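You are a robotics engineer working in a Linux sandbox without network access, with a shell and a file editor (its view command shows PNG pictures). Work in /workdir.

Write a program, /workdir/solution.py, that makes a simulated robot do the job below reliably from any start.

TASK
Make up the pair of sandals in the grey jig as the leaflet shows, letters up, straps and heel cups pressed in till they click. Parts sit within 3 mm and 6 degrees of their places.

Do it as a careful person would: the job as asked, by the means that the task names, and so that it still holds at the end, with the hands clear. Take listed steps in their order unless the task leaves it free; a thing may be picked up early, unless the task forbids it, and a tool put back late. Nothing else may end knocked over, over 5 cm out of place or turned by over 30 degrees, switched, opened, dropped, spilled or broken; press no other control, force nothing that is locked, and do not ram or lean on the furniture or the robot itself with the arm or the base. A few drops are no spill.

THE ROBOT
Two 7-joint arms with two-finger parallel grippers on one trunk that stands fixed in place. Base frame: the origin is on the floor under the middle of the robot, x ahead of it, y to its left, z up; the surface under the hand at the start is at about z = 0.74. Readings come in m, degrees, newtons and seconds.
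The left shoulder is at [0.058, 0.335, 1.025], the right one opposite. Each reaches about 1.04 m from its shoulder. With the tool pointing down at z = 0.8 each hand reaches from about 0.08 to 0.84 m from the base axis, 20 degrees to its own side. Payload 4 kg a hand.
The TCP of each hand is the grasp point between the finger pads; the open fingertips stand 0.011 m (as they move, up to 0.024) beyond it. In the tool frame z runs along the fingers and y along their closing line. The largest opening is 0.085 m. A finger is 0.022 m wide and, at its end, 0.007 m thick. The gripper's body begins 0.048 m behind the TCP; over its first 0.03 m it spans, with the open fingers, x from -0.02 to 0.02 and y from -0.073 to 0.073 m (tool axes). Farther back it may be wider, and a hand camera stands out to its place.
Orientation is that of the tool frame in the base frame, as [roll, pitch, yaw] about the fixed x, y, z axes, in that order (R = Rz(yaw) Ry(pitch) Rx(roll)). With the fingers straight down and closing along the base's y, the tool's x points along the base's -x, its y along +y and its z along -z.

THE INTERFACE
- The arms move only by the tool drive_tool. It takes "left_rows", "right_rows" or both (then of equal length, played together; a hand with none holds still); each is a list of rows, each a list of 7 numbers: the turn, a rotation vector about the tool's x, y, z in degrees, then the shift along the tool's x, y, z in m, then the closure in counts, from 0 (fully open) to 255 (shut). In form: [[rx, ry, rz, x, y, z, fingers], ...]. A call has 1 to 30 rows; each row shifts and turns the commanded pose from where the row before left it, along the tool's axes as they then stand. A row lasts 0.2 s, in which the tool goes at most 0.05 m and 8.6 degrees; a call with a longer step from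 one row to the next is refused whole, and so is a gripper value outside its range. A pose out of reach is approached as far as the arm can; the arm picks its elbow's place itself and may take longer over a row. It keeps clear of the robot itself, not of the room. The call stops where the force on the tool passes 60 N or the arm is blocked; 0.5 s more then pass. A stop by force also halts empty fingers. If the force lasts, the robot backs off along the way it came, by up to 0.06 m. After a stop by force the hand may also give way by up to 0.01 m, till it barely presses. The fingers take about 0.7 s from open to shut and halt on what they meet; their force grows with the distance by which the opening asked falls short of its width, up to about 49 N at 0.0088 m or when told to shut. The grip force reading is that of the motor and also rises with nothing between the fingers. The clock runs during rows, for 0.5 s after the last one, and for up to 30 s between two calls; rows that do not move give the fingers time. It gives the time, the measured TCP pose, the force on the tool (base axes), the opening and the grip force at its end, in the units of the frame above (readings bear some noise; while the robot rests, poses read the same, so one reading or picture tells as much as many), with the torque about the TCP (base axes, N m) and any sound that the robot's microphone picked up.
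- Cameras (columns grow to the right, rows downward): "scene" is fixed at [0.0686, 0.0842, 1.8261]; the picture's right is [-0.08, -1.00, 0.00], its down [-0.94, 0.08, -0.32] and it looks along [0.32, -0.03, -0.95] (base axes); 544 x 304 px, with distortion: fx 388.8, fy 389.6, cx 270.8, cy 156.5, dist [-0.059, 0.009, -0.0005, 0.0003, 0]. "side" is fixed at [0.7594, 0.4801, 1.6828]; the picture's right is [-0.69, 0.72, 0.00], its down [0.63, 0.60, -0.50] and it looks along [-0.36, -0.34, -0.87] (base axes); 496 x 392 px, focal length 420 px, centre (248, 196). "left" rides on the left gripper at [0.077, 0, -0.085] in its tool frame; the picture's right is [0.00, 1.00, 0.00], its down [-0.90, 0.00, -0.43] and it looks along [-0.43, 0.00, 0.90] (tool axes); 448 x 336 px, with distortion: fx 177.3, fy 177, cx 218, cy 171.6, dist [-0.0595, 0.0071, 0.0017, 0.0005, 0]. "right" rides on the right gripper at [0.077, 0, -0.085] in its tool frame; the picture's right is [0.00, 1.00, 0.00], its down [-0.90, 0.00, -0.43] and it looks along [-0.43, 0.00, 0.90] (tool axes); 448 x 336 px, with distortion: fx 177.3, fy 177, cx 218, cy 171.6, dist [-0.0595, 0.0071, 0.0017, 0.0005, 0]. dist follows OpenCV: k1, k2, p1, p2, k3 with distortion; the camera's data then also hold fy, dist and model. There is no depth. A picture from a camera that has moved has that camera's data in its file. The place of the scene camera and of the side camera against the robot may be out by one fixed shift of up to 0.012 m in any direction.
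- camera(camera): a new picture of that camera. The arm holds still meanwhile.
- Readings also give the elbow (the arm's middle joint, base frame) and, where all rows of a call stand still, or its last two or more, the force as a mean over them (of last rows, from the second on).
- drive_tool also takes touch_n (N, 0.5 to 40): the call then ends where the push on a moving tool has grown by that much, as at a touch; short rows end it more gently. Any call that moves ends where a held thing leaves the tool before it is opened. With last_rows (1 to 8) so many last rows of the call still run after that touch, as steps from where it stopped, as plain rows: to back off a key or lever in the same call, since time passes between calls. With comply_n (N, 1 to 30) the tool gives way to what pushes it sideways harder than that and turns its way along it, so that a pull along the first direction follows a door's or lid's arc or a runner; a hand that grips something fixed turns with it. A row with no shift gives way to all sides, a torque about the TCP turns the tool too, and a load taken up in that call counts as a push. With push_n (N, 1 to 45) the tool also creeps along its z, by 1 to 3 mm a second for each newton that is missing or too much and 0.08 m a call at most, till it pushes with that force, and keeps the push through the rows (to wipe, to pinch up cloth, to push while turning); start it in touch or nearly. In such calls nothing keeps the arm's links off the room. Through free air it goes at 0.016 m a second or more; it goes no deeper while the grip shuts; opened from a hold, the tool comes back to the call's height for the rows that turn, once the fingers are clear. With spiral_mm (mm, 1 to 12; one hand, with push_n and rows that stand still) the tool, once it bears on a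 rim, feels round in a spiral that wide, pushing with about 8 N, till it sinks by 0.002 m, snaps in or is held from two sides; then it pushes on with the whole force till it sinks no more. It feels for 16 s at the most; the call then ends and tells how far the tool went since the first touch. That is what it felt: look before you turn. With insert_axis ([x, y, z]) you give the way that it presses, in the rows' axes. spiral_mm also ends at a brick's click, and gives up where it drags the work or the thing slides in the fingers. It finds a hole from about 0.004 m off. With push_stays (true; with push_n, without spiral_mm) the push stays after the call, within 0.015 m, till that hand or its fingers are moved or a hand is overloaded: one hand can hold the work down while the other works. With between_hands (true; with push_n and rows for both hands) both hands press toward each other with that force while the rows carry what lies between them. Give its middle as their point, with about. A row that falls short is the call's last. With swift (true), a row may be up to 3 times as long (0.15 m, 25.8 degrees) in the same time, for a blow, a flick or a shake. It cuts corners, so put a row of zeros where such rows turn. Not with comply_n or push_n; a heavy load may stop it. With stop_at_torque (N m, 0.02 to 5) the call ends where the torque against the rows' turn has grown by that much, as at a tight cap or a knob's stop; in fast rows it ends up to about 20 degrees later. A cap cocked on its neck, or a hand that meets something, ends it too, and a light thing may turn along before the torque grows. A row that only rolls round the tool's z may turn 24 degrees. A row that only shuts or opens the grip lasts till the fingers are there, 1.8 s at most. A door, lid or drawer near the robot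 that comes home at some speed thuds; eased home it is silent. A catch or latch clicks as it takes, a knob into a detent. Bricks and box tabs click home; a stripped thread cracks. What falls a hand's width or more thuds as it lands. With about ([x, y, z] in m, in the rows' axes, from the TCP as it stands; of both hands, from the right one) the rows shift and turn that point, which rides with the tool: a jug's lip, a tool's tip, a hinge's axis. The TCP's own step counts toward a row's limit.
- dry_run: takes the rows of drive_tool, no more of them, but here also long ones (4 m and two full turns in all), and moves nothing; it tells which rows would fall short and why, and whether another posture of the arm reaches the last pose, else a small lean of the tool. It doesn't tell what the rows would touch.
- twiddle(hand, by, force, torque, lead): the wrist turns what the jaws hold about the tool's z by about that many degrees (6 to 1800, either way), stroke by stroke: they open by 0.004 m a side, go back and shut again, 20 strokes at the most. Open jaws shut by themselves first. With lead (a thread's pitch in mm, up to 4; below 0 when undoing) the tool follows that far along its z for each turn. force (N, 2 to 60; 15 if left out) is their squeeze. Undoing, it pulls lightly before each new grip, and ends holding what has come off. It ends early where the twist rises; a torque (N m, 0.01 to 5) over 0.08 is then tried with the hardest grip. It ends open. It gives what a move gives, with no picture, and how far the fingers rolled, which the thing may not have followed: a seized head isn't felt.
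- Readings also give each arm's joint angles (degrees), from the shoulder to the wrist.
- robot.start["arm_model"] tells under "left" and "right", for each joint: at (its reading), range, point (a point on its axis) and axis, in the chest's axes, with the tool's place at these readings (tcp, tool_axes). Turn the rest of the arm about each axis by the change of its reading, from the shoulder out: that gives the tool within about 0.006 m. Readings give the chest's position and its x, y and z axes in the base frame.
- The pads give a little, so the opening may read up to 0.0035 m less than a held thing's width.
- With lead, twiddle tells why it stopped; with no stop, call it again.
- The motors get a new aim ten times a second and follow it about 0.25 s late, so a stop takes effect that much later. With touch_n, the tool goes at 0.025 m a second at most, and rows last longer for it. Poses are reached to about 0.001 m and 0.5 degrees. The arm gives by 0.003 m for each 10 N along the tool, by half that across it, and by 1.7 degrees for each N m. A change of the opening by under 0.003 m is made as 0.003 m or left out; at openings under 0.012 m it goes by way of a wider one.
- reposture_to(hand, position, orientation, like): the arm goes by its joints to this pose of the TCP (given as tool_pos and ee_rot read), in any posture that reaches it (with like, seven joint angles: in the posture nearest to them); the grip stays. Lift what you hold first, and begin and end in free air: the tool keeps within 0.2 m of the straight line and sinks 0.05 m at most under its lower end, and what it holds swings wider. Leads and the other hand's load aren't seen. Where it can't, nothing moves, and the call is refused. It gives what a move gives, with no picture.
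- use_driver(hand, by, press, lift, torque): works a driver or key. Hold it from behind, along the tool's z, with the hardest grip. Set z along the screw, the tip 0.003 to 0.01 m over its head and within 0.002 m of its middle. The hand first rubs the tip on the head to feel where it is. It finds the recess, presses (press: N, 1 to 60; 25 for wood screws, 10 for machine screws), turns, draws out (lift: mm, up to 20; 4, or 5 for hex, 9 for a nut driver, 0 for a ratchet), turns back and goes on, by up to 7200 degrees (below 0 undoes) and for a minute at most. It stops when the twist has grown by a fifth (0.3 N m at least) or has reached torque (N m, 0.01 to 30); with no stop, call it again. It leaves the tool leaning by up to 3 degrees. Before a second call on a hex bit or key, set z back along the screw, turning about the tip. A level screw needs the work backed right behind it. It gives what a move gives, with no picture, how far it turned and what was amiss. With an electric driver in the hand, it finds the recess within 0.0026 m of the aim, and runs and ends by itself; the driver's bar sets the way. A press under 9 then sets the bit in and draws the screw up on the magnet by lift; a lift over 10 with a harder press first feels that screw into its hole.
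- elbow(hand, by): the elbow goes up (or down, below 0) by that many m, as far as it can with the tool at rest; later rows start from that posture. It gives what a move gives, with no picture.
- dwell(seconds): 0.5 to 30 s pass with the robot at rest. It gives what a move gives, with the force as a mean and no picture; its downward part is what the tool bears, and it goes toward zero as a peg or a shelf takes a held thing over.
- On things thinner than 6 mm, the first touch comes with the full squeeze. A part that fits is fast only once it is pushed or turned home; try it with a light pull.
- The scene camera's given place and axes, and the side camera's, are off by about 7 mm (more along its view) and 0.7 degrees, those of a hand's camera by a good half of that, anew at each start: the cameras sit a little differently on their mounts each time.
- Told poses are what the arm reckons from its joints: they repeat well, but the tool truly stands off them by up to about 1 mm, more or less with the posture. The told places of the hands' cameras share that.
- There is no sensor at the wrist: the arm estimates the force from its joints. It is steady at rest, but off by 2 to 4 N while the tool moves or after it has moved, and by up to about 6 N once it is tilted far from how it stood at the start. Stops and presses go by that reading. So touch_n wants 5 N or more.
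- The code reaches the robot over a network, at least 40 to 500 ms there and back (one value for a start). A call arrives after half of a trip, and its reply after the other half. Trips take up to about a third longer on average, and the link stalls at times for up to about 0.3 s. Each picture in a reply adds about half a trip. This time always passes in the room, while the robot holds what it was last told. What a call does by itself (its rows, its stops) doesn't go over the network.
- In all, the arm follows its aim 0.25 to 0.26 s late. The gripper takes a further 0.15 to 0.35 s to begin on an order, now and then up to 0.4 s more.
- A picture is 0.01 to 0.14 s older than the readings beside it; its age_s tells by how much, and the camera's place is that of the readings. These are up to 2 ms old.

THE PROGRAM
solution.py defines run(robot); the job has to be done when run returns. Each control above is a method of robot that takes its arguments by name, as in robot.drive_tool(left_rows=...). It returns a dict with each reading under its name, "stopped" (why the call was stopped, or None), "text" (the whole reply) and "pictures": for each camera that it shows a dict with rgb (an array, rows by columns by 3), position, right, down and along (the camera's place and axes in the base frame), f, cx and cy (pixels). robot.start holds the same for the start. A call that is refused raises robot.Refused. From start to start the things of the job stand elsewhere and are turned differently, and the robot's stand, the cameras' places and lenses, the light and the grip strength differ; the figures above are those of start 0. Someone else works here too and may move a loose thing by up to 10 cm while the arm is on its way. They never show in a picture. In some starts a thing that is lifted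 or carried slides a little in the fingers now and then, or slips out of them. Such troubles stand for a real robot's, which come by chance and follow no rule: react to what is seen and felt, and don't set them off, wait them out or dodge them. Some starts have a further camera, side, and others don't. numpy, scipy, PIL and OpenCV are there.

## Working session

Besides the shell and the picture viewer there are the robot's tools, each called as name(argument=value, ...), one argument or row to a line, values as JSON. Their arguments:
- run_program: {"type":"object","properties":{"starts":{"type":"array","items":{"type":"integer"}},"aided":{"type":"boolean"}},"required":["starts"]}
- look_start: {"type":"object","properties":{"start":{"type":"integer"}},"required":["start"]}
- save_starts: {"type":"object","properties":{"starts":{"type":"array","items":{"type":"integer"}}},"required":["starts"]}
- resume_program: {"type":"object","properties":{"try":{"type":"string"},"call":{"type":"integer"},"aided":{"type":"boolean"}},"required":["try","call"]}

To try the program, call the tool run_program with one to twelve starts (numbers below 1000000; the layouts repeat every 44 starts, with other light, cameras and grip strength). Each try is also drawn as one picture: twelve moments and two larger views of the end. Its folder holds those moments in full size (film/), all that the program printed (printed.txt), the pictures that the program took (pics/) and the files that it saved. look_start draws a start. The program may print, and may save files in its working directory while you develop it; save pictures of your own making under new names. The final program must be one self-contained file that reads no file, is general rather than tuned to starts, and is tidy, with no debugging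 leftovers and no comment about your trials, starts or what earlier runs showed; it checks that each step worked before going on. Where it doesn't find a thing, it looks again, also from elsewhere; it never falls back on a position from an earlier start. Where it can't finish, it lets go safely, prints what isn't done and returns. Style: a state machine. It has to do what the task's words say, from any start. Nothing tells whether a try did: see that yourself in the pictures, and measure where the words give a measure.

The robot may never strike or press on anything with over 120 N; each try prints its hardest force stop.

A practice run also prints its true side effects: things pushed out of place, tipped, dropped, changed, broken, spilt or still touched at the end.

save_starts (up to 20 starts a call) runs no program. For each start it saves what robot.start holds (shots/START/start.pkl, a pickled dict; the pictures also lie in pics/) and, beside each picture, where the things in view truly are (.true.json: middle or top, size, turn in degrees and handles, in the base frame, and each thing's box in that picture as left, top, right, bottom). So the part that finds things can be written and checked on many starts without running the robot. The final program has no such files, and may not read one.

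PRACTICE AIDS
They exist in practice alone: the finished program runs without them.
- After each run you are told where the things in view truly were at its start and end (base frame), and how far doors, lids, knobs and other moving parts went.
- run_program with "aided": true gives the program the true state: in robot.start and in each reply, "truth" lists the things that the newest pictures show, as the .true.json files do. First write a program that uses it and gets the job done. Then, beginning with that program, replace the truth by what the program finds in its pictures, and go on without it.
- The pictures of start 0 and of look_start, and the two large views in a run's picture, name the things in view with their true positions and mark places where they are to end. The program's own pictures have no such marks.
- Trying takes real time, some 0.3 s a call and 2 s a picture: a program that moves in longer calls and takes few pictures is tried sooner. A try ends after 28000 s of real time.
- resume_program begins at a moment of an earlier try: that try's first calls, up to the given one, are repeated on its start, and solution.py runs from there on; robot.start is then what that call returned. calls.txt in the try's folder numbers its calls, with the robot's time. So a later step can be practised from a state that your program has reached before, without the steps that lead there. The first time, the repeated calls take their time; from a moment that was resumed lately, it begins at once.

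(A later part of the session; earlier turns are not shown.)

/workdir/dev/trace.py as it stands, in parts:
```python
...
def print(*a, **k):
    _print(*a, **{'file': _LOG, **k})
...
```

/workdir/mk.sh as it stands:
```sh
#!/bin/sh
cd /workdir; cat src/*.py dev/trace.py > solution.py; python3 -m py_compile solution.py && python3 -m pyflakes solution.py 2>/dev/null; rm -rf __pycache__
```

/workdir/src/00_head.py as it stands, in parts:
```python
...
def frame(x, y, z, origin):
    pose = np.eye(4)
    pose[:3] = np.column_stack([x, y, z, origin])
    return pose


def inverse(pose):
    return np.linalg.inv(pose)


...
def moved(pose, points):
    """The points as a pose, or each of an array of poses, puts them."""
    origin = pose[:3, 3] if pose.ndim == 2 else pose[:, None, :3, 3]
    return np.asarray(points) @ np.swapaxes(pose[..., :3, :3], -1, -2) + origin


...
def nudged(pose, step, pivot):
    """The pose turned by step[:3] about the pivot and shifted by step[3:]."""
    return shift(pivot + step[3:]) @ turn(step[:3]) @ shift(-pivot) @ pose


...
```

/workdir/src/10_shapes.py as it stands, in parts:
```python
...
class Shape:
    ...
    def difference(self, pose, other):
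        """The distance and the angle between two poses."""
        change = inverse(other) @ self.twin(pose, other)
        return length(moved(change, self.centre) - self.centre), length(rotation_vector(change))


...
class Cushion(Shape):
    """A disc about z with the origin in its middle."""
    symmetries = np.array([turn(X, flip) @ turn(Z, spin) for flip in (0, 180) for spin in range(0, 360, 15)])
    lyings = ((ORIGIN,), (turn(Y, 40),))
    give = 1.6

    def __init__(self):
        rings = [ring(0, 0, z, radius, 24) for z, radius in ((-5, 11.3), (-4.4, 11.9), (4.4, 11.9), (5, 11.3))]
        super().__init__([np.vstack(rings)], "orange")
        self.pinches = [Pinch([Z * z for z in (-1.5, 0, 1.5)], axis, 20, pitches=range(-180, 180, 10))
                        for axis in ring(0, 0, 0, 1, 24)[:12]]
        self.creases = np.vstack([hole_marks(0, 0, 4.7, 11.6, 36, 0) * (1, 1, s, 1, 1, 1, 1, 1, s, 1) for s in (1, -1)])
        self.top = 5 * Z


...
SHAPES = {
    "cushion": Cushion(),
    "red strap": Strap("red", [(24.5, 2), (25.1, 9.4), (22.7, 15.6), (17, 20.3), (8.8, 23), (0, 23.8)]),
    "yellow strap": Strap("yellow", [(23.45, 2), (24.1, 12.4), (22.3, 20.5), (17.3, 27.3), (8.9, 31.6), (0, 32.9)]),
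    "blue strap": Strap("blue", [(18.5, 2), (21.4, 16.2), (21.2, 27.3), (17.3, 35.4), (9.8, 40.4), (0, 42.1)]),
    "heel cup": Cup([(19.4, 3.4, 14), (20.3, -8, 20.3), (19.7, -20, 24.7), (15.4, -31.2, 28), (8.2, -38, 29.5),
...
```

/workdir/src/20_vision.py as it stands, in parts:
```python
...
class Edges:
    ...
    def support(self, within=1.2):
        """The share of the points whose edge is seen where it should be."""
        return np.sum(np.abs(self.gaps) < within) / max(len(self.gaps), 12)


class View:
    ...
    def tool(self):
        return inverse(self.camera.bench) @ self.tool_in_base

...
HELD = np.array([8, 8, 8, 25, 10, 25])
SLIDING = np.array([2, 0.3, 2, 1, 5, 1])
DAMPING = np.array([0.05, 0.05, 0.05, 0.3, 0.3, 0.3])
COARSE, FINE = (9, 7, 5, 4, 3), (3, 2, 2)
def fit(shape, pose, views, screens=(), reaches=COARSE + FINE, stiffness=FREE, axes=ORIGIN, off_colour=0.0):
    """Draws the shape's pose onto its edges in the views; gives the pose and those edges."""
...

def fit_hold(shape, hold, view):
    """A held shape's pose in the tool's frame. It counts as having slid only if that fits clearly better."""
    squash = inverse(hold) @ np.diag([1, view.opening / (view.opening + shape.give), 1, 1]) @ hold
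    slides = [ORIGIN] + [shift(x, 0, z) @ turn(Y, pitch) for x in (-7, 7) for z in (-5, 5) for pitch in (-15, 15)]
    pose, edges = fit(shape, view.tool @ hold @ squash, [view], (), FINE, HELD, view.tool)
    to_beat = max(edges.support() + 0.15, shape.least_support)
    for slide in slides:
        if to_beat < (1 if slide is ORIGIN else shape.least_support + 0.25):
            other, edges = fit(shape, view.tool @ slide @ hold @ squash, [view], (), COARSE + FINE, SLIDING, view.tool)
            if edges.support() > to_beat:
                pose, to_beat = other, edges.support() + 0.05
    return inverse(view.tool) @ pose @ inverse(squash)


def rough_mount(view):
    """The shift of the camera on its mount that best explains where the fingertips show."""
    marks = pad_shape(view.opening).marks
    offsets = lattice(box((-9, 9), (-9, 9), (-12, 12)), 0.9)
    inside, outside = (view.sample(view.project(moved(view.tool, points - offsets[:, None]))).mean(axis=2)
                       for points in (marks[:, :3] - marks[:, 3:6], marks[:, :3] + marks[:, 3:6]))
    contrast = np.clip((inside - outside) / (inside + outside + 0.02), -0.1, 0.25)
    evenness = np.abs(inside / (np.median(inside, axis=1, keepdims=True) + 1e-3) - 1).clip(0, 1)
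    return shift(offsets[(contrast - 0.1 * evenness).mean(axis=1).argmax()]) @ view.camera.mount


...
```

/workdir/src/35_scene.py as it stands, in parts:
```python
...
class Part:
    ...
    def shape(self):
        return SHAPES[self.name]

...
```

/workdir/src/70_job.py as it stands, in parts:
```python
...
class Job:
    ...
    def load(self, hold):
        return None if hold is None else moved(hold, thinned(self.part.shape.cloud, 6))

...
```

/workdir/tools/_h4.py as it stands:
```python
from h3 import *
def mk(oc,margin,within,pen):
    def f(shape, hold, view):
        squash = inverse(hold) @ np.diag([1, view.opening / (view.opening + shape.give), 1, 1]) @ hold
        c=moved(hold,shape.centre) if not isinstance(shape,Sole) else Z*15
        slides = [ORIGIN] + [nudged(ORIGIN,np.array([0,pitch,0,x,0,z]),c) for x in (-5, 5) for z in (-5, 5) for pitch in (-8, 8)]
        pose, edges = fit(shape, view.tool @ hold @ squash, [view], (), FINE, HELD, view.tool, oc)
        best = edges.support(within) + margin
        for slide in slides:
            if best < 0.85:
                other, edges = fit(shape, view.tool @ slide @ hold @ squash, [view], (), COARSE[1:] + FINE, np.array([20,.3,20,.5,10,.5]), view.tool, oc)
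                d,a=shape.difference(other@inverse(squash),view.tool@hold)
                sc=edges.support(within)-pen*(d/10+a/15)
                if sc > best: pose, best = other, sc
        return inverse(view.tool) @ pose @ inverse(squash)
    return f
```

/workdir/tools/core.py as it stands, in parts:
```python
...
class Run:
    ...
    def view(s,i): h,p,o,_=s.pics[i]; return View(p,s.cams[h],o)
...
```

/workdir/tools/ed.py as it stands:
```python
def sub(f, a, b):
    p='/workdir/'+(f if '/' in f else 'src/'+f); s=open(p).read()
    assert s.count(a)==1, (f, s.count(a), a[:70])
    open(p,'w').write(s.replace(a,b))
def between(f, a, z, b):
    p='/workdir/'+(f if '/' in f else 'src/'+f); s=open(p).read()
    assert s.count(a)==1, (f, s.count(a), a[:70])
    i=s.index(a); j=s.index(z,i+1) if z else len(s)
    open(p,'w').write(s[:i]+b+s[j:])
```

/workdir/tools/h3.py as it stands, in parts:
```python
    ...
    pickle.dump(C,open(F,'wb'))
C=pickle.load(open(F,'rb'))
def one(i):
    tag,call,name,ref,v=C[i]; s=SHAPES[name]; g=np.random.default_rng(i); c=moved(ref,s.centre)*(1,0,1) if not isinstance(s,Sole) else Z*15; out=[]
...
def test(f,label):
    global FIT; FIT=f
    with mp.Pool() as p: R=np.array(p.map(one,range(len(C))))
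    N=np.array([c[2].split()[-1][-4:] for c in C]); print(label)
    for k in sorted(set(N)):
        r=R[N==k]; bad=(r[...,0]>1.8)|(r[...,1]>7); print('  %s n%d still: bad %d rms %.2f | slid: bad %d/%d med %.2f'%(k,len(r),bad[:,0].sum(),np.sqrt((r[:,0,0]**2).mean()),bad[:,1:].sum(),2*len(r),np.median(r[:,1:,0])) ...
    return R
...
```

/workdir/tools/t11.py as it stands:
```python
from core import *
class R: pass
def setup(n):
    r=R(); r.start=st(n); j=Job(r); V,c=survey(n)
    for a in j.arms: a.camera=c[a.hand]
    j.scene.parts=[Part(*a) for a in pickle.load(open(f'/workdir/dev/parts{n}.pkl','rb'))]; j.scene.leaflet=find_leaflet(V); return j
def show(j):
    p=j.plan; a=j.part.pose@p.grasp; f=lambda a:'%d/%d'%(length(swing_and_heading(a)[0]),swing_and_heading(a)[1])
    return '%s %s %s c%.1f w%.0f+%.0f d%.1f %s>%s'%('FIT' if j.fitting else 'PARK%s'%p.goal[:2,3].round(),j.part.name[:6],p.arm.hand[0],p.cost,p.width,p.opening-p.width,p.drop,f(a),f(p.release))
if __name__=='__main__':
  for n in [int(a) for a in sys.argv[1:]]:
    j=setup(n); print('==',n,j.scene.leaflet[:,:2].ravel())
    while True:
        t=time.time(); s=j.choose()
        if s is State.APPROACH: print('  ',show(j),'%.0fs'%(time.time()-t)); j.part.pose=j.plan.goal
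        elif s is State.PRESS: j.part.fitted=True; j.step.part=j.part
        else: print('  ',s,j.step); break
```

```bash
sleep 120; cat /tmp/a.txt; pgrep -f t12.py
```

```text
heel cup up [-0.33  0.   -0.94] 12 (150, 140)
    PARK[ 41. 256.] heel c l c6.3 w44+12 d-0.0 40/-29>30/-90 19s [-1.  0.  0.]
    FIT heel c l c1.3 w44+12 d1.3 40/-89>49/180 0s [0. 0. 1.]
heel cup up [-0.33  0.   -0.94] 12 (-50, -300)
    PARK[  36. -236.] heel c r c6.0 w44+12 d-0.0 20/-29>49/-90 18s [-1.  0.  0.]
    FIT heel c r c1.5 w44+12 d0.3 55/90>35/180 0s [0. 0. 1.]
heel cup up [0.65 0.76 0.  ] 17 (150, 140)
    PARK[ 46. 225.] heel c l c7.7 w44+12 d-0.0 51/-38>15/-150 18s [1. 0. 0.]
    PARK[ 41. 228.] heel c l c2.2 w44+12 d-0.0 45/-139>59/-90 14s [0. 0. 1.]
    FIT heel c l c0.2 w44+12 d-0.0 0/-90>0/180 0s [0. 0. 1.]
heel cup up [0.65 0.76 0.  ] 17 (-50, -300)
    PARK[  41. -260.] heel c r c2.8 w8+12 d-0.0 38/153>54/86 14s [0. 0. 1.]
    FIT heel c r c0.3 w44+12 d-0.0 0/-59>0/0 0s [0. 0. 1.]
heel cup up [-0.  0.  1.] 5 (150, 140)
    FIT heel c l c1.3 w5+12 d-0.0 14/-68>15/3 0s [0. 0. 1.]
heel cup up [-0.  0.  1.] 5 (-50, -300)
    FIT heel c r c0.5 w44+12 d-0.0 0/108>0/0 0s [0. 0. 1.]
heel cup up [ 0.81  0.59 -0.  ] 15 (150, 140)
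    PARK[ 46. 218.] heel c l c1.9 w44+12 d-0.0 45/-152>59/-90 14s [0. 0. 1.]
    FIT heel c l c0.2 w44+12 d-0.0 0/-90>0/180 0s [0. 0. 1.]
heel cup up [ 0.81  0.59 -0.  ] 15 (-50, -300)
    PARK[  41. -250.] heel c r c3.1 w8+12 d-0.0 35/18>54/86 14s [0. 0. 1.]
    FIT heel c r c0.3 w44+12 d-0.0 0/-59>0/0 0s [0. 0. 1.]
heel cup up [-1.  0. -0.] 2 (150, 140)
    FIT heel c l c1.3 w44+12 d2.9 35/-18>54/180 0s [0. 0. 1.]
heel cup up [-1.  0. -0.] 2 (-50, -300)
    FIT heel c r c1.8 w44+12 d2.7 30/-18>59/0 0s [0. 0. 1.]
heel cup up [ 0.45  0.89 -0.  ] 9 (150, 140)
    State.SURVEY 19s
heel cup up [ 0.45  0.89 -0.  ] 9 (-50, -300)
    PARK[  36. -225.] heel c r c3.1 w8+12 d-0.0 45/175>54/-86 14s [0. 0. 1.]
    FIT heel c r c0.4 w44+12 d-0.0 0/60>0/0 0s [0. 0. 1.]
```

```bash
cd /workdir/tools; ./P <<'EOF'
from h3 import *
for key in ('outsole','cushion'):
    S=[c for c in C if key in c[2] and c[0].startswith('024')]
    print(key,len(S),np.round([c[4].opening for c in S]))
    for sx,sz in ((1,1),(1.03,1),(1,1.3)) if key=='outsole' else ((1,1),(1.05,1),(1,1.1),(1.05,1.1),(1.1,1.2)):
        out=[]
        for k in (0.85,0.9,0.95,1,1.05,1.1):
            sup=[]
            for tag,call,name,ref,v in S:
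                s=SHAPES[name]; sq=inverse(ref)@np.diag([sx,k*v.opening/(v.opening+s.give),1,1])@ref@np.diag([1,1,sz,1])
                p,e=fit(s,v.tool@ref@sq,[v],(),FINE,HELD,v.tool,0.7); sup.append(e.support(0.8))
            out.append(np.mean(sup))
        print(sx,sz,np.array(out))
EOF
```

```text
outsole 23 [41. 41. 41. 41. 41. 41. 40. 41. 41. 41. 41. 40. 41. 41. 40. 40. 41. 41. 41. 40. 41. 41. 41.]
1 1 [0.41 0.42 0.6  0.88 0.46 0.4 ]
1.03 1 [0.4  0.4  0.64 0.75 0.45 0.39]
1 1.3 [0.36 0.38 0.74 0.67 0.39 0.35]
cushion 18 [22. 22. 22. 22. 22. 22. 23. 23. 22. 22. 22. 22. 22. 22. 22. 22. 22. 22.]
1 1 [0.46 0.59 0.76 0.78 0.73 0.67]
1.05 1 [0.48 0.59 0.72 0.68 0.56 0.46]
1 1.1 [0.48 0.63 0.77 0.73 0.62 0.52]
1.05 1.1 [0.46 0.55 0.66 0.58 0.41 0.32]
1.1 1.2 [0.37 0.45 0.48 0.38 0.26 0.23]
```

```bash
cd /workdir/tools; python3 - <<'EOF'
from ed import *
sub('10_shapes.py','    give = 1.6\n','    give = 2.2\n')
sub('tools/h3.py',"C=pickle.load(open(F,'rb'))\n","C=[c for c in pickle.load(open(F,'rb')) if not ('outsole' in c[2] and c[0].startswith('014'))]\n")
EOF
time ./P <<'EOF'
from _h4 import *
test(fit_hold,'now')
test(mk(0.7,0.05,0.8,0.05),'a')
test(mk(0.7,0.10,0.8,0.05),'b')
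EOF
```

```text
now
  cup n25 still: bad 0 rms 0.28 | slid: bad 23/50 med 1.21
  hion n41 still: bad 0 rms 0.12 | slid: bad 55/82 med 1.88
  sole n60 still: bad 0 rms 0.23 | slid: bad 5/120 med 0.35
  tbed n38 still: bad 0 rms 0.20 | slid: bad 2/76 med 0.31
  trap n106 still: bad 1 rms 0.31 | slid: bad 75/212 med 1.29
a
  cup n25 still: bad 0 rms 0.60 | slid: bad 2/50 med 0.62
  hion n41 still: bad 1 rms 1.01 | slid: bad 35/82 med 1.41
  sole n60 still: bad 0 rms 0.23 | slid: bad 0/120 med 0.27
  tbed n38 still: bad 0 rms 0.20 | slid: bad 0/76 med 0.24
  trap n106 still: bad 0 rms 0.33 | slid: bad 22/212 med 0.58
b
  cup n25 still: bad 0 rms 0.60 | slid: bad 2/50 med 0.62
  hion n41 still: bad 1 rms 1.01 | slid: bad 36/82 med 1.39
  sole n60 still: bad 0 rms 0.23 | slid: bad 0/120 med 0.27
  tbed n38 still: bad 0 rms 0.20 | slid: bad 0/76 med 0.24
  trap n106 still: bad 0 rms 0.29 | slid: bad 23/212 med 0.58
real	1m59.547s
user	3m43.748s
sys	0m1.357s
```

```bash
cd /workdir/tools; time ./P <<'EOF'
import h3
from _h4 import *
h3.C[:]=[c for c in h3.C if c[2] in('cushion','heel cup')]
for oc in (0,0.3,0.5): test(mk(oc,0.10,0.8,0.05),'oc%.1f'%oc)
for name in ('cushion','heel cup'):
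  for oc in (0,0.7):
    f=mk(oc,0.1,0.8,0.05); D=np.array([moved(f(SHAPES[n],ref,v),SHAPES[n].centre)-moved(ref,SHAPES[n].centre) for _,_,n,ref,v in h3.C if n==name]); print(name,oc,D.mean(0),D.std(0))
EOF
```

```text
oc0.0
  cup n25 still: bad 0 rms 0.34 | slid: bad 6/50 med 0.65
  hion n41 still: bad 1 rms 1.02 | slid: bad 36/82 med 1.34
oc0.3
  cup n25 still: bad 0 rms 0.51 | slid: bad 4/50 med 0.42
  hion n41 still: bad 1 rms 1.00 | slid: bad 30/82 med 1.20
oc0.5
  cup n25 still: bad 0 rms 0.47 | slid: bad 2/50 med 0.47
  hion n41 still: bad 1 rms 1.00 | slid: bad 29/82 med 1.27
cushion 0 [ 0.07 -0.   -0.16] [0.57 0.06 0.83]
cushion 0.7 [ 0.05  0.   -0.17] [0.56 0.08 0.89]
heel cup 0 [-0.04 -0.04 -0.47] [0.35 0.07 0.6 ]
heel cup 0.7 [ 0.01 -0.03 -0.63] [0.55 0.1  0.85]
real	0m55.770s
user	1m34.093s
sys	0m0.440s
```

```bash
cd /workdir/tools; python3 - <<'EOF'
from ed import *
between('20_vision.py','def fit_hold(','def rough_mount(','''def fit_hold(shape, hold, view):
    """A held shape's pose in the tool's frame. It counts as having slid only if that fits clearly better."""
    squash = inverse(hold) @ np.diag([1, view.opening / (view.opening + shape.give), 1, 1]) @ hold

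    def fitted(guess, reaches, stiffness):
        pose, edges = fit(shape, view.tool @ guess @ squash, [view], (), reaches, stiffness, view.tool, 0.6)
        return inverse(view.tool) @ pose @ inverse(squash), edges.support(0.8)

    best, support = fitted(hold, FINE, HELD)
    to_beat, pivot = support + 0.1, 15 * Z if isinstance(shape, Sole) else moved(hold, shape.centre)
    for pitch, x, z in [(0, 0, 0), *itertools.product((-8, 8), (-5, 5), (-5, 5))]:
        if to_beat < 0.85:
            other, support = fitted(nudged(hold, np.array([0, pitch, 0, x, 0, z]), pivot), COARSE[1:] + FINE, SLIDING)
            distance, angle = shape.difference(other, hold)
            if (score := support - distance / 200 - angle / 300) > to_beat:
                best, to_beat = other, score
    return best


''')
sub('20_vision.py','SLIDING = np.array([2, 0.3, 2, 1, 5, 1])','SLIDING = np.array([20, 0.3, 20, 0.5, 10, 0.5])')
EOF
./P <<'EOF'
from h3 import *
test(fit_hold,'new')
for c in C:
    if 'outsole' in c[2]:
        h=fit_hold(SHAPES[c[2]],c[3],c[4]); print(np.abs(np.linalg.svd(h[:3,:3])[1]-1).max().round(4),end=' ')
EOF
cd ..; ./mk.sh
```

```text
new
  cup n25 still: bad 0 rms 0.37 | slid: bad 1/50 med 0.61
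  hion n41 still: bad 1 rms 1.00 | slid: bad 33/82 med 1.33
  sole n60 still: bad 0 rms 0.23 | slid: bad 0/120 med 0.27
  tbed n38 still: bad 0 rms 0.20 | slid: bad 0/76 med 0.24
  trap n106 still: bad 0 rms 0.29 | slid: bad 23/212 med 0.59
0.0 0.0 0.0 0.0 0.0 0.0 0.0 0.0 0.0 0.0 0.0 0.0 0.0 0.0 0.0 0.0 0.0 0.0 0.0 0.0 0.0 0.0 0.0 
```

run_program(
  starts=[28,17,27,15,3,5,6,7,8,16,25,36],
  aided=true,
)

```text
start 28: the program ran to its end; ended at 1359 s after 1041 calls; force stops 0; side effects: none; picture: runs/026_start28/film.png
truly, at the start (base frame, m): left sandal outsole middle [0.685, 0.1, 0.77], turned 0.0 degrees; left sandal midsole middle [0.685, 0.202, 0.763], turned 0.0 degrees; left sandal footbed middle [0.685, 0.304, 0.764], turned 0.0 degrees; orange heel cushion middle [0.471, 0.286, 0.745], turned -119.0 degrees; right sandal outsole middle [0.685, -0.28, 0.77], turned 0.0 degrees; right sandal midsole middle [0.685, -0.382, 0.763], turned 0.0 degrees; right sandal footbed middle [0.684, -0.476, 0.764], turned 4.0 degrees; orange heel cushion middle [0.568, -0.276, 0.751], turned 82.0 degrees; red strap middle [0.517, -0.029, 0.756], turned 9.0 degrees; yellow strap middle [0.738, 0.389, 0.747], turned -29.0 degrees; blue strap middle [0.523, 0.188, 0.775], turned -90.0 degrees; green heel cup middle [0.571, 0.387, 0.764], turned 38.0 degrees; red strap middle [0.476, -0.258, 0.753], turned 162.0 degrees; yellow strap middle [0.482, -0.203, 0.747], turned -14.0 degrees; blue strap middle [0.523, -0.372, 0.775], turned -90.0 degrees; green heel cup middle [0.523, -0.435, 0.768], turned -90.0 degrees
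truly, at the end (base frame, m): left sandal outsole middle [0.636, -0.027, 0.762], turned 0.0 degrees; left sandal midsole middle [0.636, -0.027, 0.761], turned 0.0 degrees; left sandal footbed middle [0.636, -0.027, 0.768], turned 0.0 degrees; orange heel cushion middle [0.573, -0.027, 0.769], turned -120.0 degrees; right sandal outsole middle [0.636, -0.151, 0.762], turned 0.0 degrees; right sandal midsole middle [0.636, -0.151, 0.761], turned 0.0 degrees; right sandal footbed middle [0.636, -0.151, 0.768], turned 0.0 degrees; orange heel cushion middle [0.573, -0.151, 0.769], turned -117.0 degrees; red strap middle [0.682, -0.027, 0.776], turned 0.0 degrees; yellow strap middle [0.649, -0.027, 0.781], turned -180.0 degrees; blue strap middle [0.616, -0.028, 0.785], turned 0.0 degrees; green heel cup middle [0.572, -0.028, 0.778], turned 0.0 degrees; red strap middle [0.682, -0.151, 0.776], turned 179.0 degrees; yellow strap middle [0.649, -0.151, 0.781], turned 179.0 degrees; blue strap middle [0.616, -0.151, 0.785], turned -180.0 degrees; green heel cup middle [0.572, -0.151, 0.778], turned 0.0 degrees
LEFT: None pics 195 time 1359.3 cpu 233 tries [3, 2, 2, 2, 2, 2, 2, 5, 2, 3, 2, 2, 2, 2, 2, 2]

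start 17: the program ran to its end; ended at 1456 s after 1212 calls; force stops 0; side effects: none; picture: runs/026_start17/film.png
truly, at the start (base frame, m): left sandal outsole middle [0.535, 0.3, 0.77], turned 0.0 degrees; left sandal midsole middle [0.535, 0.402, 0.763], turned 0.0 degrees; left sandal footbed middle [0.535, 0.504, 0.764], turned 0.0 degrees; orange heel cushion middle [0.315, 0.561, 0.745], turned -62.0 degrees; right sandal outsole middle [0.535, -0.08, 0.77], turned 0.0 degrees; right sandal midsole middle [0.535, -0.182, 0.763], turned 0.0 degrees; right sandal footbed middle [0.535, -0.284, 0.764], turned 0.0 degrees; orange heel cushion middle [0.322, -0.237, 0.749], turned -7.0 degrees; red strap middle [0.429, 0.266, 0.747], turned -136.0 degrees; yellow strap middle [0.413, 0.568, 0.747], turned 26.0 degrees; blue strap middle [0.373, 0.388, 0.775], turned -90.0 degrees; green heel cup middle [0.34, 0.242, 0.764], turned -53.0 degrees; red strap middle [0.336, -0.006, 0.747], turned -71.0 degrees; yellow strap middle [0.353, -0.324, 0.757], turned -120.0 degrees; blue strap middle [0.373, -0.172, 0.775], turned -90.0 degrees; green heel cup middle [0.373, -0.235, 0.768], turned -90.0 degrees
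truly, at the end (base frame, m): left sandal outsole middle [0.486, 0.173, 0.762], turned 0.0 degrees; left sandal midsole middle [0.486, 0.173, 0.761], turned 0.0 degrees; left sandal footbed middle [0.486, 0.173, 0.768], turned 0.0 degrees; orange heel cushion middle [0.423, 0.172, 0.769], turned -100.0 degrees; right sandal outsole middle [0.486, 0.048, 0.762], turned 0.0 degrees; right sandal midsole middle [0.486, 0.048, 0.761], turned 0.0 degrees; right sandal footbed middle [0.486, 0.048, 0.768], turned 0.0 degrees; orange heel cushion middle [0.423, 0.048, 0.769], turned 36.0 degrees; red strap middle [0.532, 0.173, 0.776], turned 180.0 degrees; yellow strap middle [0.499, 0.173, 0.781], turned 179.0 degrees; blue strap middle [0.466, 0.172, 0.785], turned -1.0 degrees; green heel cup middle [0.422, 0.172, 0.778], turned 1.0 degrees; red strap middle [0.532, 0.049, 0.776], turned 0.0 degrees; yellow strap middle [0.499, 0.049, 0.781], turned 0.0 degrees; blue strap middle [0.466, 0.048, 0.785], turned -179.0 degrees; green heel cup middle [0.422, 0.048, 0.778], turned 0.0 degrees
LEFT: None pics 234 time 1456.0 cpu 160 tries [2, 2, 2, 3, 2, 2, 2, 4, 5, 3, 3, 2, 2, 2, 2, 2]

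start 27: the program ran to its end; ended at 1248 s after 1120 calls; force stops 0; side effects: none; picture: runs/026_start27/film.png
truly, at the start (base frame, m): left sandal outsole middle [0.685, 0.25, 0.77], turned 0.0 degrees; left sandal midsole middle [0.685, 0.352, 0.763], turned 0.0 degrees; left sandal footbed middle [0.685, 0.454, 0.764], turned 0.0 degrees; orange heel cushion middle [0.608, 0.11, 0.757], turned -18.0 degrees; right sandal outsole middle [0.685, -0.13, 0.77], turned 0.0 degrees; right sandal midsole middle [0.685, -0.232, 0.763], turned 0.0 degrees; right sandal footbed middle [0.675, -0.331, 0.764], turned 5.0 degrees; orange heel cushion middle [0.467, -0.184, 0.745], turned -142.0 degrees; red strap middle [0.456, 0.153, 0.747], turned -179.0 degrees; yellow strap middle [0.486, 0.019, 0.747], turned 63.0 degrees; blue strap middle [0.523, 0.338, 0.775], turned -90.0 degrees; green heel cup middle [0.523, 0.405, 0.768], turned -90.0 degrees; red strap middle [0.706, -0.064, 0.759], turned -94.0 degrees; yellow strap middle [0.523, -0.171, 0.77], turned -90.0 degrees; blue strap middle [0.523, -0.222, 0.775], turned -90.0 degrees; green heel cup middle [0.508, -0.062, 0.764], turned -94.0 degrees
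truly, at the end (base frame, m): left sandal outsole middle [0.636, 0.123, 0.762], turned 0.0 degrees; left sandal midsole middle [0.636, 0.123, 0.761], turned 0.0 degrees; left sandal footbed middle [0.636, 0.122, 0.768], turned 0.0 degrees; orange heel cushion middle [0.572, 0.122, 0.769], turned -36.0 degrees; right sandal outsole middle [0.636, -0.003, 0.762], turned 0.0 degrees; right sandal midsole middle [0.636, -0.003, 0.761], turned 0.0 degrees; right sandal footbed middle [0.636, -0.003, 0.768], turned 0.0 degrees; orange heel cushion middle [0.573, -0.002, 0.769], turned -144.0 degrees; red strap middle [0.682, -0.002, 0.776], turned -179.0 degrees; yellow strap middle [0.649, 0.122, 0.781], turned -179.0 degrees; blue strap middle [0.616, 0.122, 0.785], turned 0.0 degrees; green heel cup middle [0.572, 0.122, 0.778], turned 0.0 degrees; red strap middle [0.682, 0.122, 0.776], turned 1.0 degrees; yellow strap middle [0.649, -0.002, 0.781], turned 180.0 degrees; blue strap middle [0.616, -0.002, 0.785], turned 180.0 degrees; green heel cup middle [0.572, -0.003, 0.778], turned 0.0 degrees
LEFT: None pics 204 time 1248.2 cpu 117 tries [3, 3, 4, 4, 3, 2, 2, 2, 2, 2, 2, 2, 2, 2, 2, 2]

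start 15: the program ran to its end; ended at 1133 s after 850 calls; force stops 0; side effects: none; picture: runs/026_start15/film.png
truly, at the start (base frame, m): left sandal outsole middle [0.685, 0.1, 0.77], turned 0.0 degrees; left sandal midsole middle [0.676, 0.212, 0.763], turned -2.0 degrees; left sandal footbed middle [0.678, 0.301, 0.764], turned 1.0 degrees; orange heel cushion middle [0.677, 0.364, 0.745], turned -175.0 degrees; right sandal outsole middle [0.685, -0.28, 0.77], turned 0.0 degrees; right sandal midsole middle [0.685, -0.382, 0.763], turned 0.0 degrees; right sandal footbed middle [0.683, -0.47, 0.763], turned 0.0 degrees; orange heel cushion middle [0.482, -0.196, 0.745], turned 32.0 degrees; red strap middle [0.461, -0.029, 0.747], turned 144.0 degrees; yellow strap middle [0.595, 0.378, 0.747], turned 16.0 degrees; blue strap middle [0.523, 0.188, 0.775], turned -90.0 degrees; green heel cup middle [0.523, 0.255, 0.768], turned -90.0 degrees; red strap middle [0.457, -0.126, 0.747], turned -165.0 degrees; yellow strap middle [0.523, -0.321, 0.77], turned -90.0 degrees; blue strap middle [0.523, -0.372, 0.775], turned -90.0 degrees; green heel cup middle [0.523, -0.435, 0.768], turned -90.0 degrees
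truly, at the end (base frame, m): left sandal outsole middle [0.636, -0.028, 0.762], turned 0.0 degrees; left sandal midsole middle [0.636, -0.028, 0.761], turned 0.0 degrees; left sandal footbed middle [0.636, -0.028, 0.768], turned 0.0 degrees; orange heel cushion middle [0.573, -0.029, 0.769], turned 153.0 degrees; right sandal outsole middle [0.636, -0.152, 0.762], turned 0.0 degrees; right sandal midsole middle [0.636, -0.152, 0.761], turned 0.0 degrees; right sandal footbed middle [0.636, -0.152, 0.768], turned 0.0 degrees; orange heel cushion middle [0.573, -0.153, 0.769], turned 20.0 degrees; red strap middle [0.682, -0.028, 0.776], turned -179.0 degrees; yellow strap middle [0.649, -0.028, 0.781], turned 180.0 degrees; blue strap middle [0.616, -0.028, 0.785], turned 1.0 degrees; green heel cup middle [0.572, -0.029, 0.778], turned 0.0 degrees; red strap middle [0.682, -0.152, 0.776], turned -179.0 degrees; yellow strap middle [0.649, -0.152, 0.781], turned -179.0 degrees; blue strap middle [0.616, -0.152, 0.785], turned -179.0 degrees; green heel cup middle [0.572, -0.153, 0.778], turned -1.0 degrees
LEFT: None pics 146 time 1133.1 cpu 80 tries [2, 2, 2, 2, 2, 2, 2, 2, 2, 2, 2, 2, 2, 2, 2, 2]

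start 3: the program ran to its end; ended at 1135 s after 917 calls; force stops 0; side effects: none; picture: runs/026_start3/film.png
truly, at the start (base frame, m): left sandal outsole middle [0.535, 0.2, 0.77], turned 0.0 degrees; left sandal midsole middle [0.535, 0.302, 0.763], turned 0.0 degrees; left sandal footbed middle [0.528, 0.403, 0.764], turned 1.0 degrees; orange heel cushion middle [0.376, 0.23, 0.76], turned -36.0 degrees; right sandal outsole middle [0.535, -0.18, 0.77], turned 0.0 degrees; right sandal midsole middle [0.535, -0.282, 0.763], turned 0.0 degrees; right sandal footbed middle [0.535, -0.384, 0.764], turned 0.0 degrees; orange heel cushion middle [0.351, -0.445, 0.745], turned -27.0 degrees; red strap middle [0.416, 0.491, 0.747], turned -27.0 degrees; yellow strap middle [0.335, 0.136, 0.747], turned 46.0 degrees; blue strap middle [0.373, 0.288, 0.775], turned -90.0 degrees; green heel cup middle [0.373, 0.355, 0.768], turned -90.0 degrees; red strap middle [0.328, -0.041, 0.747], turned -27.0 degrees; yellow strap middle [0.334, -0.116, 0.747], turned -118.0 degrees; blue strap middle [0.373, -0.272, 0.775], turned -90.0 degrees; green heel cup middle [0.373, -0.335, 0.768], turned -90.0 degrees
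truly, at the end (base frame, m): left sandal outsole middle [0.486, 0.072, 0.762], turned 0.0 degrees; left sandal midsole middle [0.486, 0.072, 0.761], turned 0.0 degrees; left sandal footbed middle [0.486, 0.072, 0.768], turned 0.0 degrees; orange heel cushion middle [0.422, 0.072, 0.769], turned -27.0 degrees; right sandal outsole middle [0.486, -0.052, 0.762], turned 0.0 degrees; right sandal midsole middle [0.486, -0.051, 0.761], turned 0.0 degrees; right sandal footbed middle [0.486, -0.051, 0.768], turned 0.0 degrees; orange heel cushion middle [0.423, -0.05, 0.769], turned -5.0 degrees; red strap middle [0.532, 0.072, 0.776], turned -180.0 degrees; yellow strap middle [0.499, 0.072, 0.781], turned -180.0 degrees; blue strap middle [0.466, 0.072, 0.785], turned 0.0 degrees; green heel cup middle [0.422, 0.072, 0.778], turned 0.0 degrees; red strap middle [0.532, -0.052, 0.776], turned 179.0 degrees; yellow strap middle [0.499, -0.052, 0.781], turned 180.0 degrees; blue strap middle [0.466, -0.051, 0.785], turned 180.0 degrees; green heel cup middle [0.422, -0.051, 0.778], turned 0.0 degrees
LEFT: None pics 160 time 1134.8 cpu 76 tries [2, 2, 2, 2, 2, 2, 2, 2, 3, 2, 2, 3, 2, 2, 2, 2]

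start 5: the program ran to its end; ended at 1117 s after 885 calls; force stops 0; side effects: none; picture: runs/026_start5/film.png
truly, at the start (base frame, m): left sandal outsole middle [0.685, 0.25, 0.77], turned 0.0 degrees; left sandal midsole middle [0.685, 0.355, 0.763], turned 1.0 degrees; left sandal footbed middle [0.685, 0.454, 0.764], turned 0.0 degrees; orange heel cushion middle [0.505, 0.285, 0.76], turned 7.0 degrees; right sandal outsole middle [0.685, -0.13, 0.77], turned 0.0 degrees; right sandal midsole middle [0.685, -0.232, 0.763], turned 0.0 degrees; right sandal footbed middle [0.683, -0.33, 0.764], turned 3.0 degrees; orange heel cushion middle [0.49, -0.395, 0.745], turned 131.0 degrees; red strap middle [0.494, -0.039, 0.747], turned 162.0 degrees; yellow strap middle [0.484, 0.149, 0.747], turned -41.0 degrees; blue strap middle [0.523, 0.338, 0.775], turned -90.0 degrees; green heel cup middle [0.523, 0.405, 0.768], turned -90.0 degrees; red strap middle [0.523, -0.121, 0.766], turned -90.0 degrees; yellow strap middle [0.466, -0.239, 0.753], turned -180.0 degrees; blue strap middle [0.524, -0.218, 0.775], turned -90.0 degrees; green heel cup middle [0.523, -0.285, 0.768], turned -90.0 degrees
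truly, at the end (base frame, m): left sandal outsole middle [0.636, 0.122, 0.762], turned 0.0 degrees; left sandal midsole middle [0.636, 0.122, 0.761], turned 0.0 degrees; left sandal footbed middle [0.636, 0.123, 0.768], turned 0.0 degrees; orange heel cushion middle [0.573, 0.122, 0.769], turned 5.0 degrees; right sandal outsole middle [0.636, -0.002, 0.762], turned 0.0 degrees; right sandal midsole middle [0.636, -0.002, 0.761], turned 0.0 degrees; right sandal footbed middle [0.636, -0.002, 0.768], turned 0.0 degrees; orange heel cushion middle [0.573, -0.001, 0.769], turned 140.0 degrees; red strap middle [0.682, -0.002, 0.776], turned 179.0 degrees; yellow strap middle [0.649, 0.122, 0.781], turned -180.0 degrees; blue strap middle [0.616, 0.122, 0.785], turned -1.0 degrees; green heel cup middle [0.572, 0.122, 0.778], turned 0.0 degrees; red strap middle [0.682, 0.122, 0.776], turned 1.0 degrees; yellow strap middle [0.649, -0.002, 0.781], turned 180.0 degrees; blue strap middle [0.616, -0.001, 0.785], turned 180.0 degrees; green heel cup middle [0.572, -0.001, 0.778], turned -1.0 degrees
LEFT: None pics 153 time 1117.1 cpu 90 tries [2, 2, 2, 2, 2, 2, 2, 2, 3, 2, 2, 2, 2, 2, 2, 2]

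start 6: the program ran to its end; ended at 1070 s after 875 calls; force stops 0; side effects: none; picture: runs/026_start6/film.png
truly, at the start (base frame, m): left sandal outsole middle [0.635, 0.15, 0.77], turned 0.0 degrees; left sandal midsole middle [0.635, 0.252, 0.763], turned 0.0 degrees; left sandal footbed middle [0.635, 0.354, 0.764], turned 0.0 degrees; orange heel cushion middle [0.502, 0.382, 0.76], turned 30.0 degrees; right sandal outsole middle [0.635, -0.23, 0.77], turned 0.0 degrees; right sandal midsole middle [0.635, -0.332, 0.763], turned 0.0 degrees; right sandal footbed middle [0.627, -0.427, 0.764], turned -2.0 degrees; orange heel cushion middle [0.426, -0.463, 0.752], turned 164.0 degrees; red strap middle [0.407, 0.223, 0.747], turned -173.0 degrees; yellow strap middle [0.466, 0.096, 0.755], turned 90.0 degrees; blue strap middle [0.473, 0.238, 0.775], turned -90.0 degrees; green heel cup middle [0.473, 0.305, 0.768], turned -90.0 degrees; red strap middle [0.431, 0.025, 0.747], turned 39.0 degrees; yellow strap middle [0.428, -0.145, 0.747], turned -17.0 degrees; blue strap middle [0.473, -0.322, 0.775], turned -90.0 degrees; green heel cup middle [0.473, -0.385, 0.768], turned -90.0 degrees
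truly, at the end (base frame, m): left sandal outsole middle [0.585, 0.022, 0.762], turned 0.0 degrees; left sandal midsole middle [0.586, 0.022, 0.761], turned 0.0 degrees; left sandal footbed middle [0.586, 0.022, 0.768], turned 0.0 degrees; orange heel cushion middle [0.523, 0.021, 0.769], turned -1.0 degrees; right sandal outsole middle [0.586, -0.102, 0.762], turned -1.0 degrees; right sandal midsole middle [0.586, -0.102, 0.761], turned -1.0 degrees; right sandal footbed middle [0.586, -0.102, 0.768], turned -1.0 degrees; orange heel cushion middle [0.523, -0.1, 0.769], turned 137.0 degrees; red strap middle [0.631, 0.022, 0.776], turned 180.0 degrees; yellow strap middle [0.598, 0.022, 0.781], turned -1.0 degrees; blue strap middle [0.565, 0.022, 0.785], turned 0.0 degrees; green heel cup middle [0.521, 0.022, 0.778], turned -1.0 degrees; red strap middle [0.632, -0.102, 0.776], turned 179.0 degrees; yellow strap middle [0.599, -0.102, 0.781], turned 179.0 degrees; blue strap middle [0.566, -0.101, 0.785], turned 179.0 degrees; green heel cup middle [0.522, -0.101, 0.778], turned -1.0 degrees
LEFT: None pics 151 time 1070.3 cpu 84 tries [2, 2, 2, 2, 2, 2, 2, 2, 3, 2, 2, 2, 2, 2, 2, 2]

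start 7: the program ran to its end; ended at 981 s after 836 calls; force stops 0; side effects: none; picture: runs/026_start7/film.png
truly, at the start (base frame, m): left sandal outsole middle [0.685, 0.2, 0.77], turned 0.0 degrees; left sandal midsole middle [0.685, 0.302, 0.763], turned 0.0 degrees; left sandal footbed middle [0.676, 0.404, 0.764], turned -4.0 degrees; orange heel cushion middle [0.463, 0.165, 0.745], turned 134.0 degrees; right sandal outsole middle [0.685, -0.18, 0.77], turned 0.0 degrees; right sandal midsole middle [0.683, -0.279, 0.763], turned 3.0 degrees; right sandal footbed middle [0.68, -0.381, 0.764], turned -3.0 degrees; orange heel cushion middle [0.516, -0.232, 0.76], turned -11.0 degrees; red strap middle [0.463, -0.097, 0.747], turned -102.0 degrees; yellow strap middle [0.475, 0.003, 0.747], turned -119.0 degrees; blue strap middle [0.523, 0.288, 0.775], turned -90.0 degrees; green heel cup middle [0.523, 0.355, 0.768], turned -90.0 degrees; red strap middle [0.523, -0.171, 0.766], turned -90.0 degrees; yellow strap middle [0.455, -0.189, 0.747], turned -174.0 degrees; blue strap middle [0.523, -0.272, 0.775], turned -90.0 degrees; green heel cup middle [0.523, -0.335, 0.768], turned -90.0 degrees
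truly, at the end (base frame, m): left sandal outsole middle [0.636, 0.072, 0.762], turned 0.0 degrees; left sandal midsole middle [0.636, 0.072, 0.761], turned 0.0 degrees; left sandal footbed middle [0.636, 0.072, 0.768], turned 0.0 degrees; orange heel cushion middle [0.573, 0.073, 0.769], turned 136.0 degrees; right sandal outsole middle [0.636, -0.052, 0.762], turned 0.0 degrees; right sandal midsole middle [0.636, -0.053, 0.761], turned 0.0 degrees; right sandal footbed middle [0.636, -0.052, 0.768], turned 0.0 degrees; orange heel cushion middle [0.573, -0.052, 0.769], turned -6.0 degrees; red strap middle [0.682, 0.072, 0.776], turned 179.0 degrees; yellow strap middle [0.649, 0.072, 0.781], turned 180.0 degrees; blue strap middle [0.616, 0.072, 0.785], turned 0.0 degrees; green heel cup middle [0.572, 0.072, 0.778], turned -1.0 degrees; red strap middle [0.682, -0.052, 0.776], turned -179.0 degrees; yellow strap middle [0.649, -0.052, 0.781], turned -180.0 degrees; blue strap middle [0.616, -0.052, 0.785], turned -179.0 degrees; green heel cup middle [0.572, -0.053, 0.778], turned -1.0 degrees
LEFT: None pics 143 time 981.1 cpu 85 tries [2, 2, 2, 2, 2, 2, 2, 2, 2, 2, 2, 2, 2, 2, 2, 2]

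start 8: the program ran to its end; ended at 1008 s after 850 calls; force stops 0; side effects: none; picture: runs/026_start8/film.png
truly, at the start (base frame, m): left sandal outsole middle [0.635, 0.25, 0.77], turned 0.0 degrees; left sandal midsole middle [0.627, 0.361, 0.763], turned -3.0 degrees; left sandal footbed middle [0.635, 0.454, 0.764], turned 0.0 degrees; orange heel cushion middle [0.414, 0.284, 0.745], turned -59.0 degrees; right sandal outsole middle [0.635, -0.13, 0.77], turned 0.0 degrees; right sandal midsole middle [0.631, -0.221, 0.763], turned -2.0 degrees; right sandal footbed middle [0.631, -0.336, 0.764], turned 0.0 degrees; orange heel cushion middle [0.488, -0.168, 0.76], turned 91.0 degrees; red strap middle [0.473, 0.239, 0.766], turned -90.0 degrees; yellow strap middle [0.419, 0.129, 0.747], turned 5.0 degrees; blue strap middle [0.473, 0.338, 0.775], turned -90.0 degrees; green heel cup middle [0.561, 0.539, 0.764], turned 1.0 degrees; red strap middle [0.419, -0.126, 0.755], turned 0.0 degrees; yellow strap middle [0.408, -0.036, 0.747], turned 160.0 degrees; blue strap middle [0.473, -0.222, 0.775], turned -90.0 degrees; green heel cup middle [0.473, -0.285, 0.768], turned -90.0 degrees
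truly, at the end (base frame, m): left sandal outsole middle [0.585, 0.122, 0.762], turned 0.0 degrees; left sandal midsole middle [0.585, 0.122, 0.761], turned 0.0 degrees; left sandal footbed middle [0.585, 0.122, 0.768], turned 0.0 degrees; orange heel cushion middle [0.522, 0.121, 0.769], turned -51.0 degrees; right sandal outsole middle [0.586, -0.003, 0.762], turned 0.0 degrees; right sandal midsole middle [0.586, -0.003, 0.761], turned 0.0 degrees; right sandal footbed middle [0.586, -0.003, 0.768], turned 0.0 degrees; orange heel cushion middle [0.523, -0.002, 0.769], turned 96.0 degrees; red strap middle [0.631, 0.122, 0.776], turned 0.0 degrees; yellow strap middle [0.598, 0.122, 0.781], turned 180.0 degrees; blue strap middle [0.565, 0.122, 0.785], turned 0.0 degrees; green heel cup middle [0.521, 0.122, 0.778], turned 0.0 degrees; red strap middle [0.632, -0.002, 0.776], turned 0.0 degrees; yellow strap middle [0.599, -0.002, 0.781], turned -179.0 degrees; blue strap middle [0.566, -0.003, 0.785], turned 180.0 degrees; green heel cup middle [0.522, -0.003, 0.778], turned 1.0 degrees
LEFT: None pics 145 time 1007.9 cpu 80 tries [2, 2, 2, 2, 2, 2, 2, 2, 2, 2, 2, 2, 2, 2, 2, 2]

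start 16: the program ran to its end; ended at 1400 s after 972 calls; force stops 0; side effects: none; picture: runs/026_start16/film.png
truly, at the start (base frame, m): left sandal outsole middle [0.585, 0.2, 0.77], turned 0.0 degrees; left sandal midsole middle [0.581, 0.292, 0.763], turned 1.0 degrees; left sandal footbed middle [0.585, 0.404, 0.764], turned 0.0 degrees; orange heel cushion middle [0.498, -0.035, 0.757], turned -11.0 degrees; right sandal outsole middle [0.585, -0.18, 0.77], turned 0.0 degrees; right sandal midsole middle [0.576, -0.268, 0.763], turned -1.0 degrees; right sandal footbed middle [0.583, -0.386, 0.764], turned 0.0 degrees; orange heel cushion middle [0.414, -0.181, 0.76], turned 90.0 degrees; red strap middle [0.392, 0.088, 0.747], turned -12.0 degrees; yellow strap middle [0.382, 0.35, 0.762], turned 171.0 degrees; blue strap middle [0.423, 0.288, 0.775], turned -90.0 degrees; green heel cup middle [0.416, 0.467, 0.763], turned 125.0 degrees; red strap middle [0.659, -0.112, 0.747], turned 133.0 degrees; yellow strap middle [0.414, -0.116, 0.747], turned 76.0 degrees; blue strap middle [0.423, -0.272, 0.775], turned -90.0 degrees; green heel cup middle [0.398, -0.012, 0.764], turned -148.0 degrees
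truly, at the end (base frame, m): left sandal outsole middle [0.535, 0.072, 0.762], turned 0.0 degrees; left sandal midsole middle [0.535, 0.072, 0.761], turned 0.0 degrees; left sandal footbed middle [0.535, 0.072, 0.768], turned 0.0 degrees; orange heel cushion middle [0.472, 0.072, 0.769], turned -16.0 degrees; right sandal outsole middle [0.536, -0.052, 0.762], turned 0.0 degrees; right sandal midsole middle [0.536, -0.052, 0.761], turned 0.0 degrees; right sandal footbed middle [0.536, -0.052, 0.768], turned 0.0 degrees; orange heel cushion middle [0.473, -0.051, 0.769], turned 88.0 degrees; red strap middle [0.581, 0.072, 0.776], turned -180.0 degrees; yellow strap middle [0.548, 0.072, 0.781], turned 179.0 degrees; blue strap middle [0.515, 0.072, 0.785], turned 0.0 degrees; green heel cup middle [0.471, 0.072, 0.779], turned 1.0 degrees; red strap middle [0.582, -0.052, 0.776], turned 180.0 degrees; yellow strap middle [0.549, -0.052, 0.781], turned -179.0 degrees; blue strap middle [0.516, -0.051, 0.785], turned 180.0 degrees; green heel cup middle [0.472, -0.051, 0.778], turned -1.0 degrees
LEFT: None pics 173 time 1399.7 cpu 83 tries [2, 3, 2, 2, 2, 2, 2, 2, 2, 3, 2, 3, 2, 2, 2, 2]

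start 25: the program ran to its end; ended at 1464 s after 961 calls; force stops 0; side effects: none; picture: runs/026_start25/film.png
truly, at the start (base frame, m): left sandal outsole middle [0.485, 0.1, 0.77], turned 0.0 degrees; left sandal midsole middle [0.485, 0.202, 0.763], turned 0.0 degrees; left sandal footbed middle [0.482, 0.302, 0.764], turned 6.0 degrees; orange heel cushion middle [0.333, 0.03, 0.757], turned 21.0 degrees; right sandal outsole middle [0.485, -0.28, 0.77], turned 0.0 degrees; right sandal midsole middle [0.482, -0.379, 0.763], turned -3.0 degrees; right sandal footbed middle [0.477, -0.484, 0.764], turned -2.0 degrees; orange heel cushion middle [0.272, -0.36, 0.745], turned 172.0 degrees; red strap middle [0.323, 0.089, 0.766], turned -90.0 degrees; yellow strap middle [0.274, -0.096, 0.747], turned -118.0 degrees; blue strap middle [0.323, 0.188, 0.775], turned -90.0 degrees; green heel cup middle [0.323, 0.255, 0.768], turned -90.0 degrees; red strap middle [0.269, -0.196, 0.747], turned -55.0 degrees; yellow strap middle [0.362, -0.246, 0.752], turned 32.0 degrees; blue strap middle [0.323, -0.372, 0.775], turned -90.0 degrees; green heel cup middle [0.323, -0.435, 0.768], turned -90.0 degrees
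truly, at the end (base frame, m): left sandal outsole middle [0.436, -0.028, 0.762], turned 0.0 degrees; left sandal midsole middle [0.436, -0.028, 0.761], turned 0.0 degrees; left sandal footbed middle [0.436, -0.027, 0.768], turned 0.0 degrees; orange heel cushion middle [0.373, -0.028, 0.769], turned 35.0 degrees; right sandal outsole middle [0.435, -0.152, 0.762], turned 0.0 degrees; right sandal midsole middle [0.435, -0.152, 0.761], turned 0.0 degrees; right sandal footbed middle [0.435, -0.152, 0.768], turned 0.0 degrees; orange heel cushion middle [0.372, -0.153, 0.769], turned -165.0 degrees; red strap middle [0.482, -0.028, 0.776], turned 0.0 degrees; yellow strap middle [0.449, -0.028, 0.781], turned 180.0 degrees; blue strap middle [0.416, -0.028, 0.785], turned 0.0 degrees; green heel cup middle [0.372, -0.028, 0.778], turned 0.0 degrees; red strap middle [0.481, -0.152, 0.776], turned -180.0 degrees; yellow strap middle [0.448, -0.152, 0.781], turned 0.0 degrees; blue strap middle [0.415, -0.152, 0.785], turned 0.0 degrees; green heel cup middle [0.371, -0.152, 0.778], turned 0.0 degrees
LEFT: None pics 167 time 1464.0 cpu 87 tries [2, 2, 2, 2, 2, 2, 2, 2, 2, 2, 4, 3, 2, 2, 2, 2]

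start 36: the program ran to its end; ended at 991 s after 889 calls; force stops 0; side effects: none; picture: runs/026_start36/film.png
truly, at the start (base frame, m): left sandal outsole middle [0.485, 0.2, 0.77], turned 0.0 degrees; left sandal midsole middle [0.476, 0.304, 0.763], turned -1.0 degrees; left sandal footbed middle [0.485, 0.404, 0.764], turned 0.0 degrees; orange heel cushion middle [0.366, 0.476, 0.745], turned -57.0 degrees; right sandal outsole middle [0.485, -0.18, 0.77], turned 0.0 degrees; right sandal midsole middle [0.485, -0.282, 0.763], turned 0.0 degrees; right sandal footbed middle [0.485, -0.384, 0.764], turned 0.0 degrees; orange heel cushion middle [0.36, -0.44, 0.745], turned -76.0 degrees; red strap middle [0.302, 0.128, 0.747], turned -31.0 degrees; yellow strap middle [0.287, 0.209, 0.762], turned -10.0 degrees; blue strap middle [0.323, 0.288, 0.775], turned -90.0 degrees; green heel cup middle [0.323, 0.355, 0.768], turned -90.0 degrees; red strap middle [0.287, -0.093, 0.747], turned 142.0 degrees; yellow strap middle [0.323, -0.221, 0.77], turned -90.0 degrees; blue strap middle [0.323, -0.272, 0.775], turned -90.0 degrees; green heel cup middle [0.323, -0.335, 0.768], turned -90.0 degrees
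truly, at the end (base frame, m): left sandal outsole middle [0.436, 0.072, 0.762], turned 0.0 degrees; left sandal midsole middle [0.436, 0.072, 0.761], turned 0.0 degrees; left sandal footbed middle [0.436, 0.072, 0.768], turned 0.0 degrees; orange heel cushion middle [0.373, 0.071, 0.769], turned -93.0 degrees; right sandal outsole middle [0.436, -0.052, 0.762], turned 0.0 degrees; right sandal midsole middle [0.436, -0.052, 0.761], turned 0.0 degrees; right sandal footbed middle [0.436, -0.052, 0.768], turned 0.0 degrees; orange heel cushion middle [0.373, -0.052, 0.769], turned -45.0 degrees; red strap middle [0.482, 0.071, 0.776], turned 180.0 degrees; yellow strap middle [0.449, 0.071, 0.781], turned 1.0 degrees; blue strap middle [0.416, 0.071, 0.785], turned 0.0 degrees; green heel cup middle [0.372, 0.071, 0.778], turned 1.0 degrees; red strap middle [0.482, -0.052, 0.776], turned -1.0 degrees; yellow strap middle [0.449, -0.052, 0.781], turned -180.0 degrees; blue strap middle [0.416, -0.052, 0.785], turned -179.0 degrees; green heel cup middle [0.372, -0.052, 0.778], turned 0.0 degrees
LEFT: None pics 154 time 991.0 cpu 75 tries [2, 2, 2, 2, 2, 2, 2, 2, 3, 2, 2, 2, 2, 2, 2, 2]
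```

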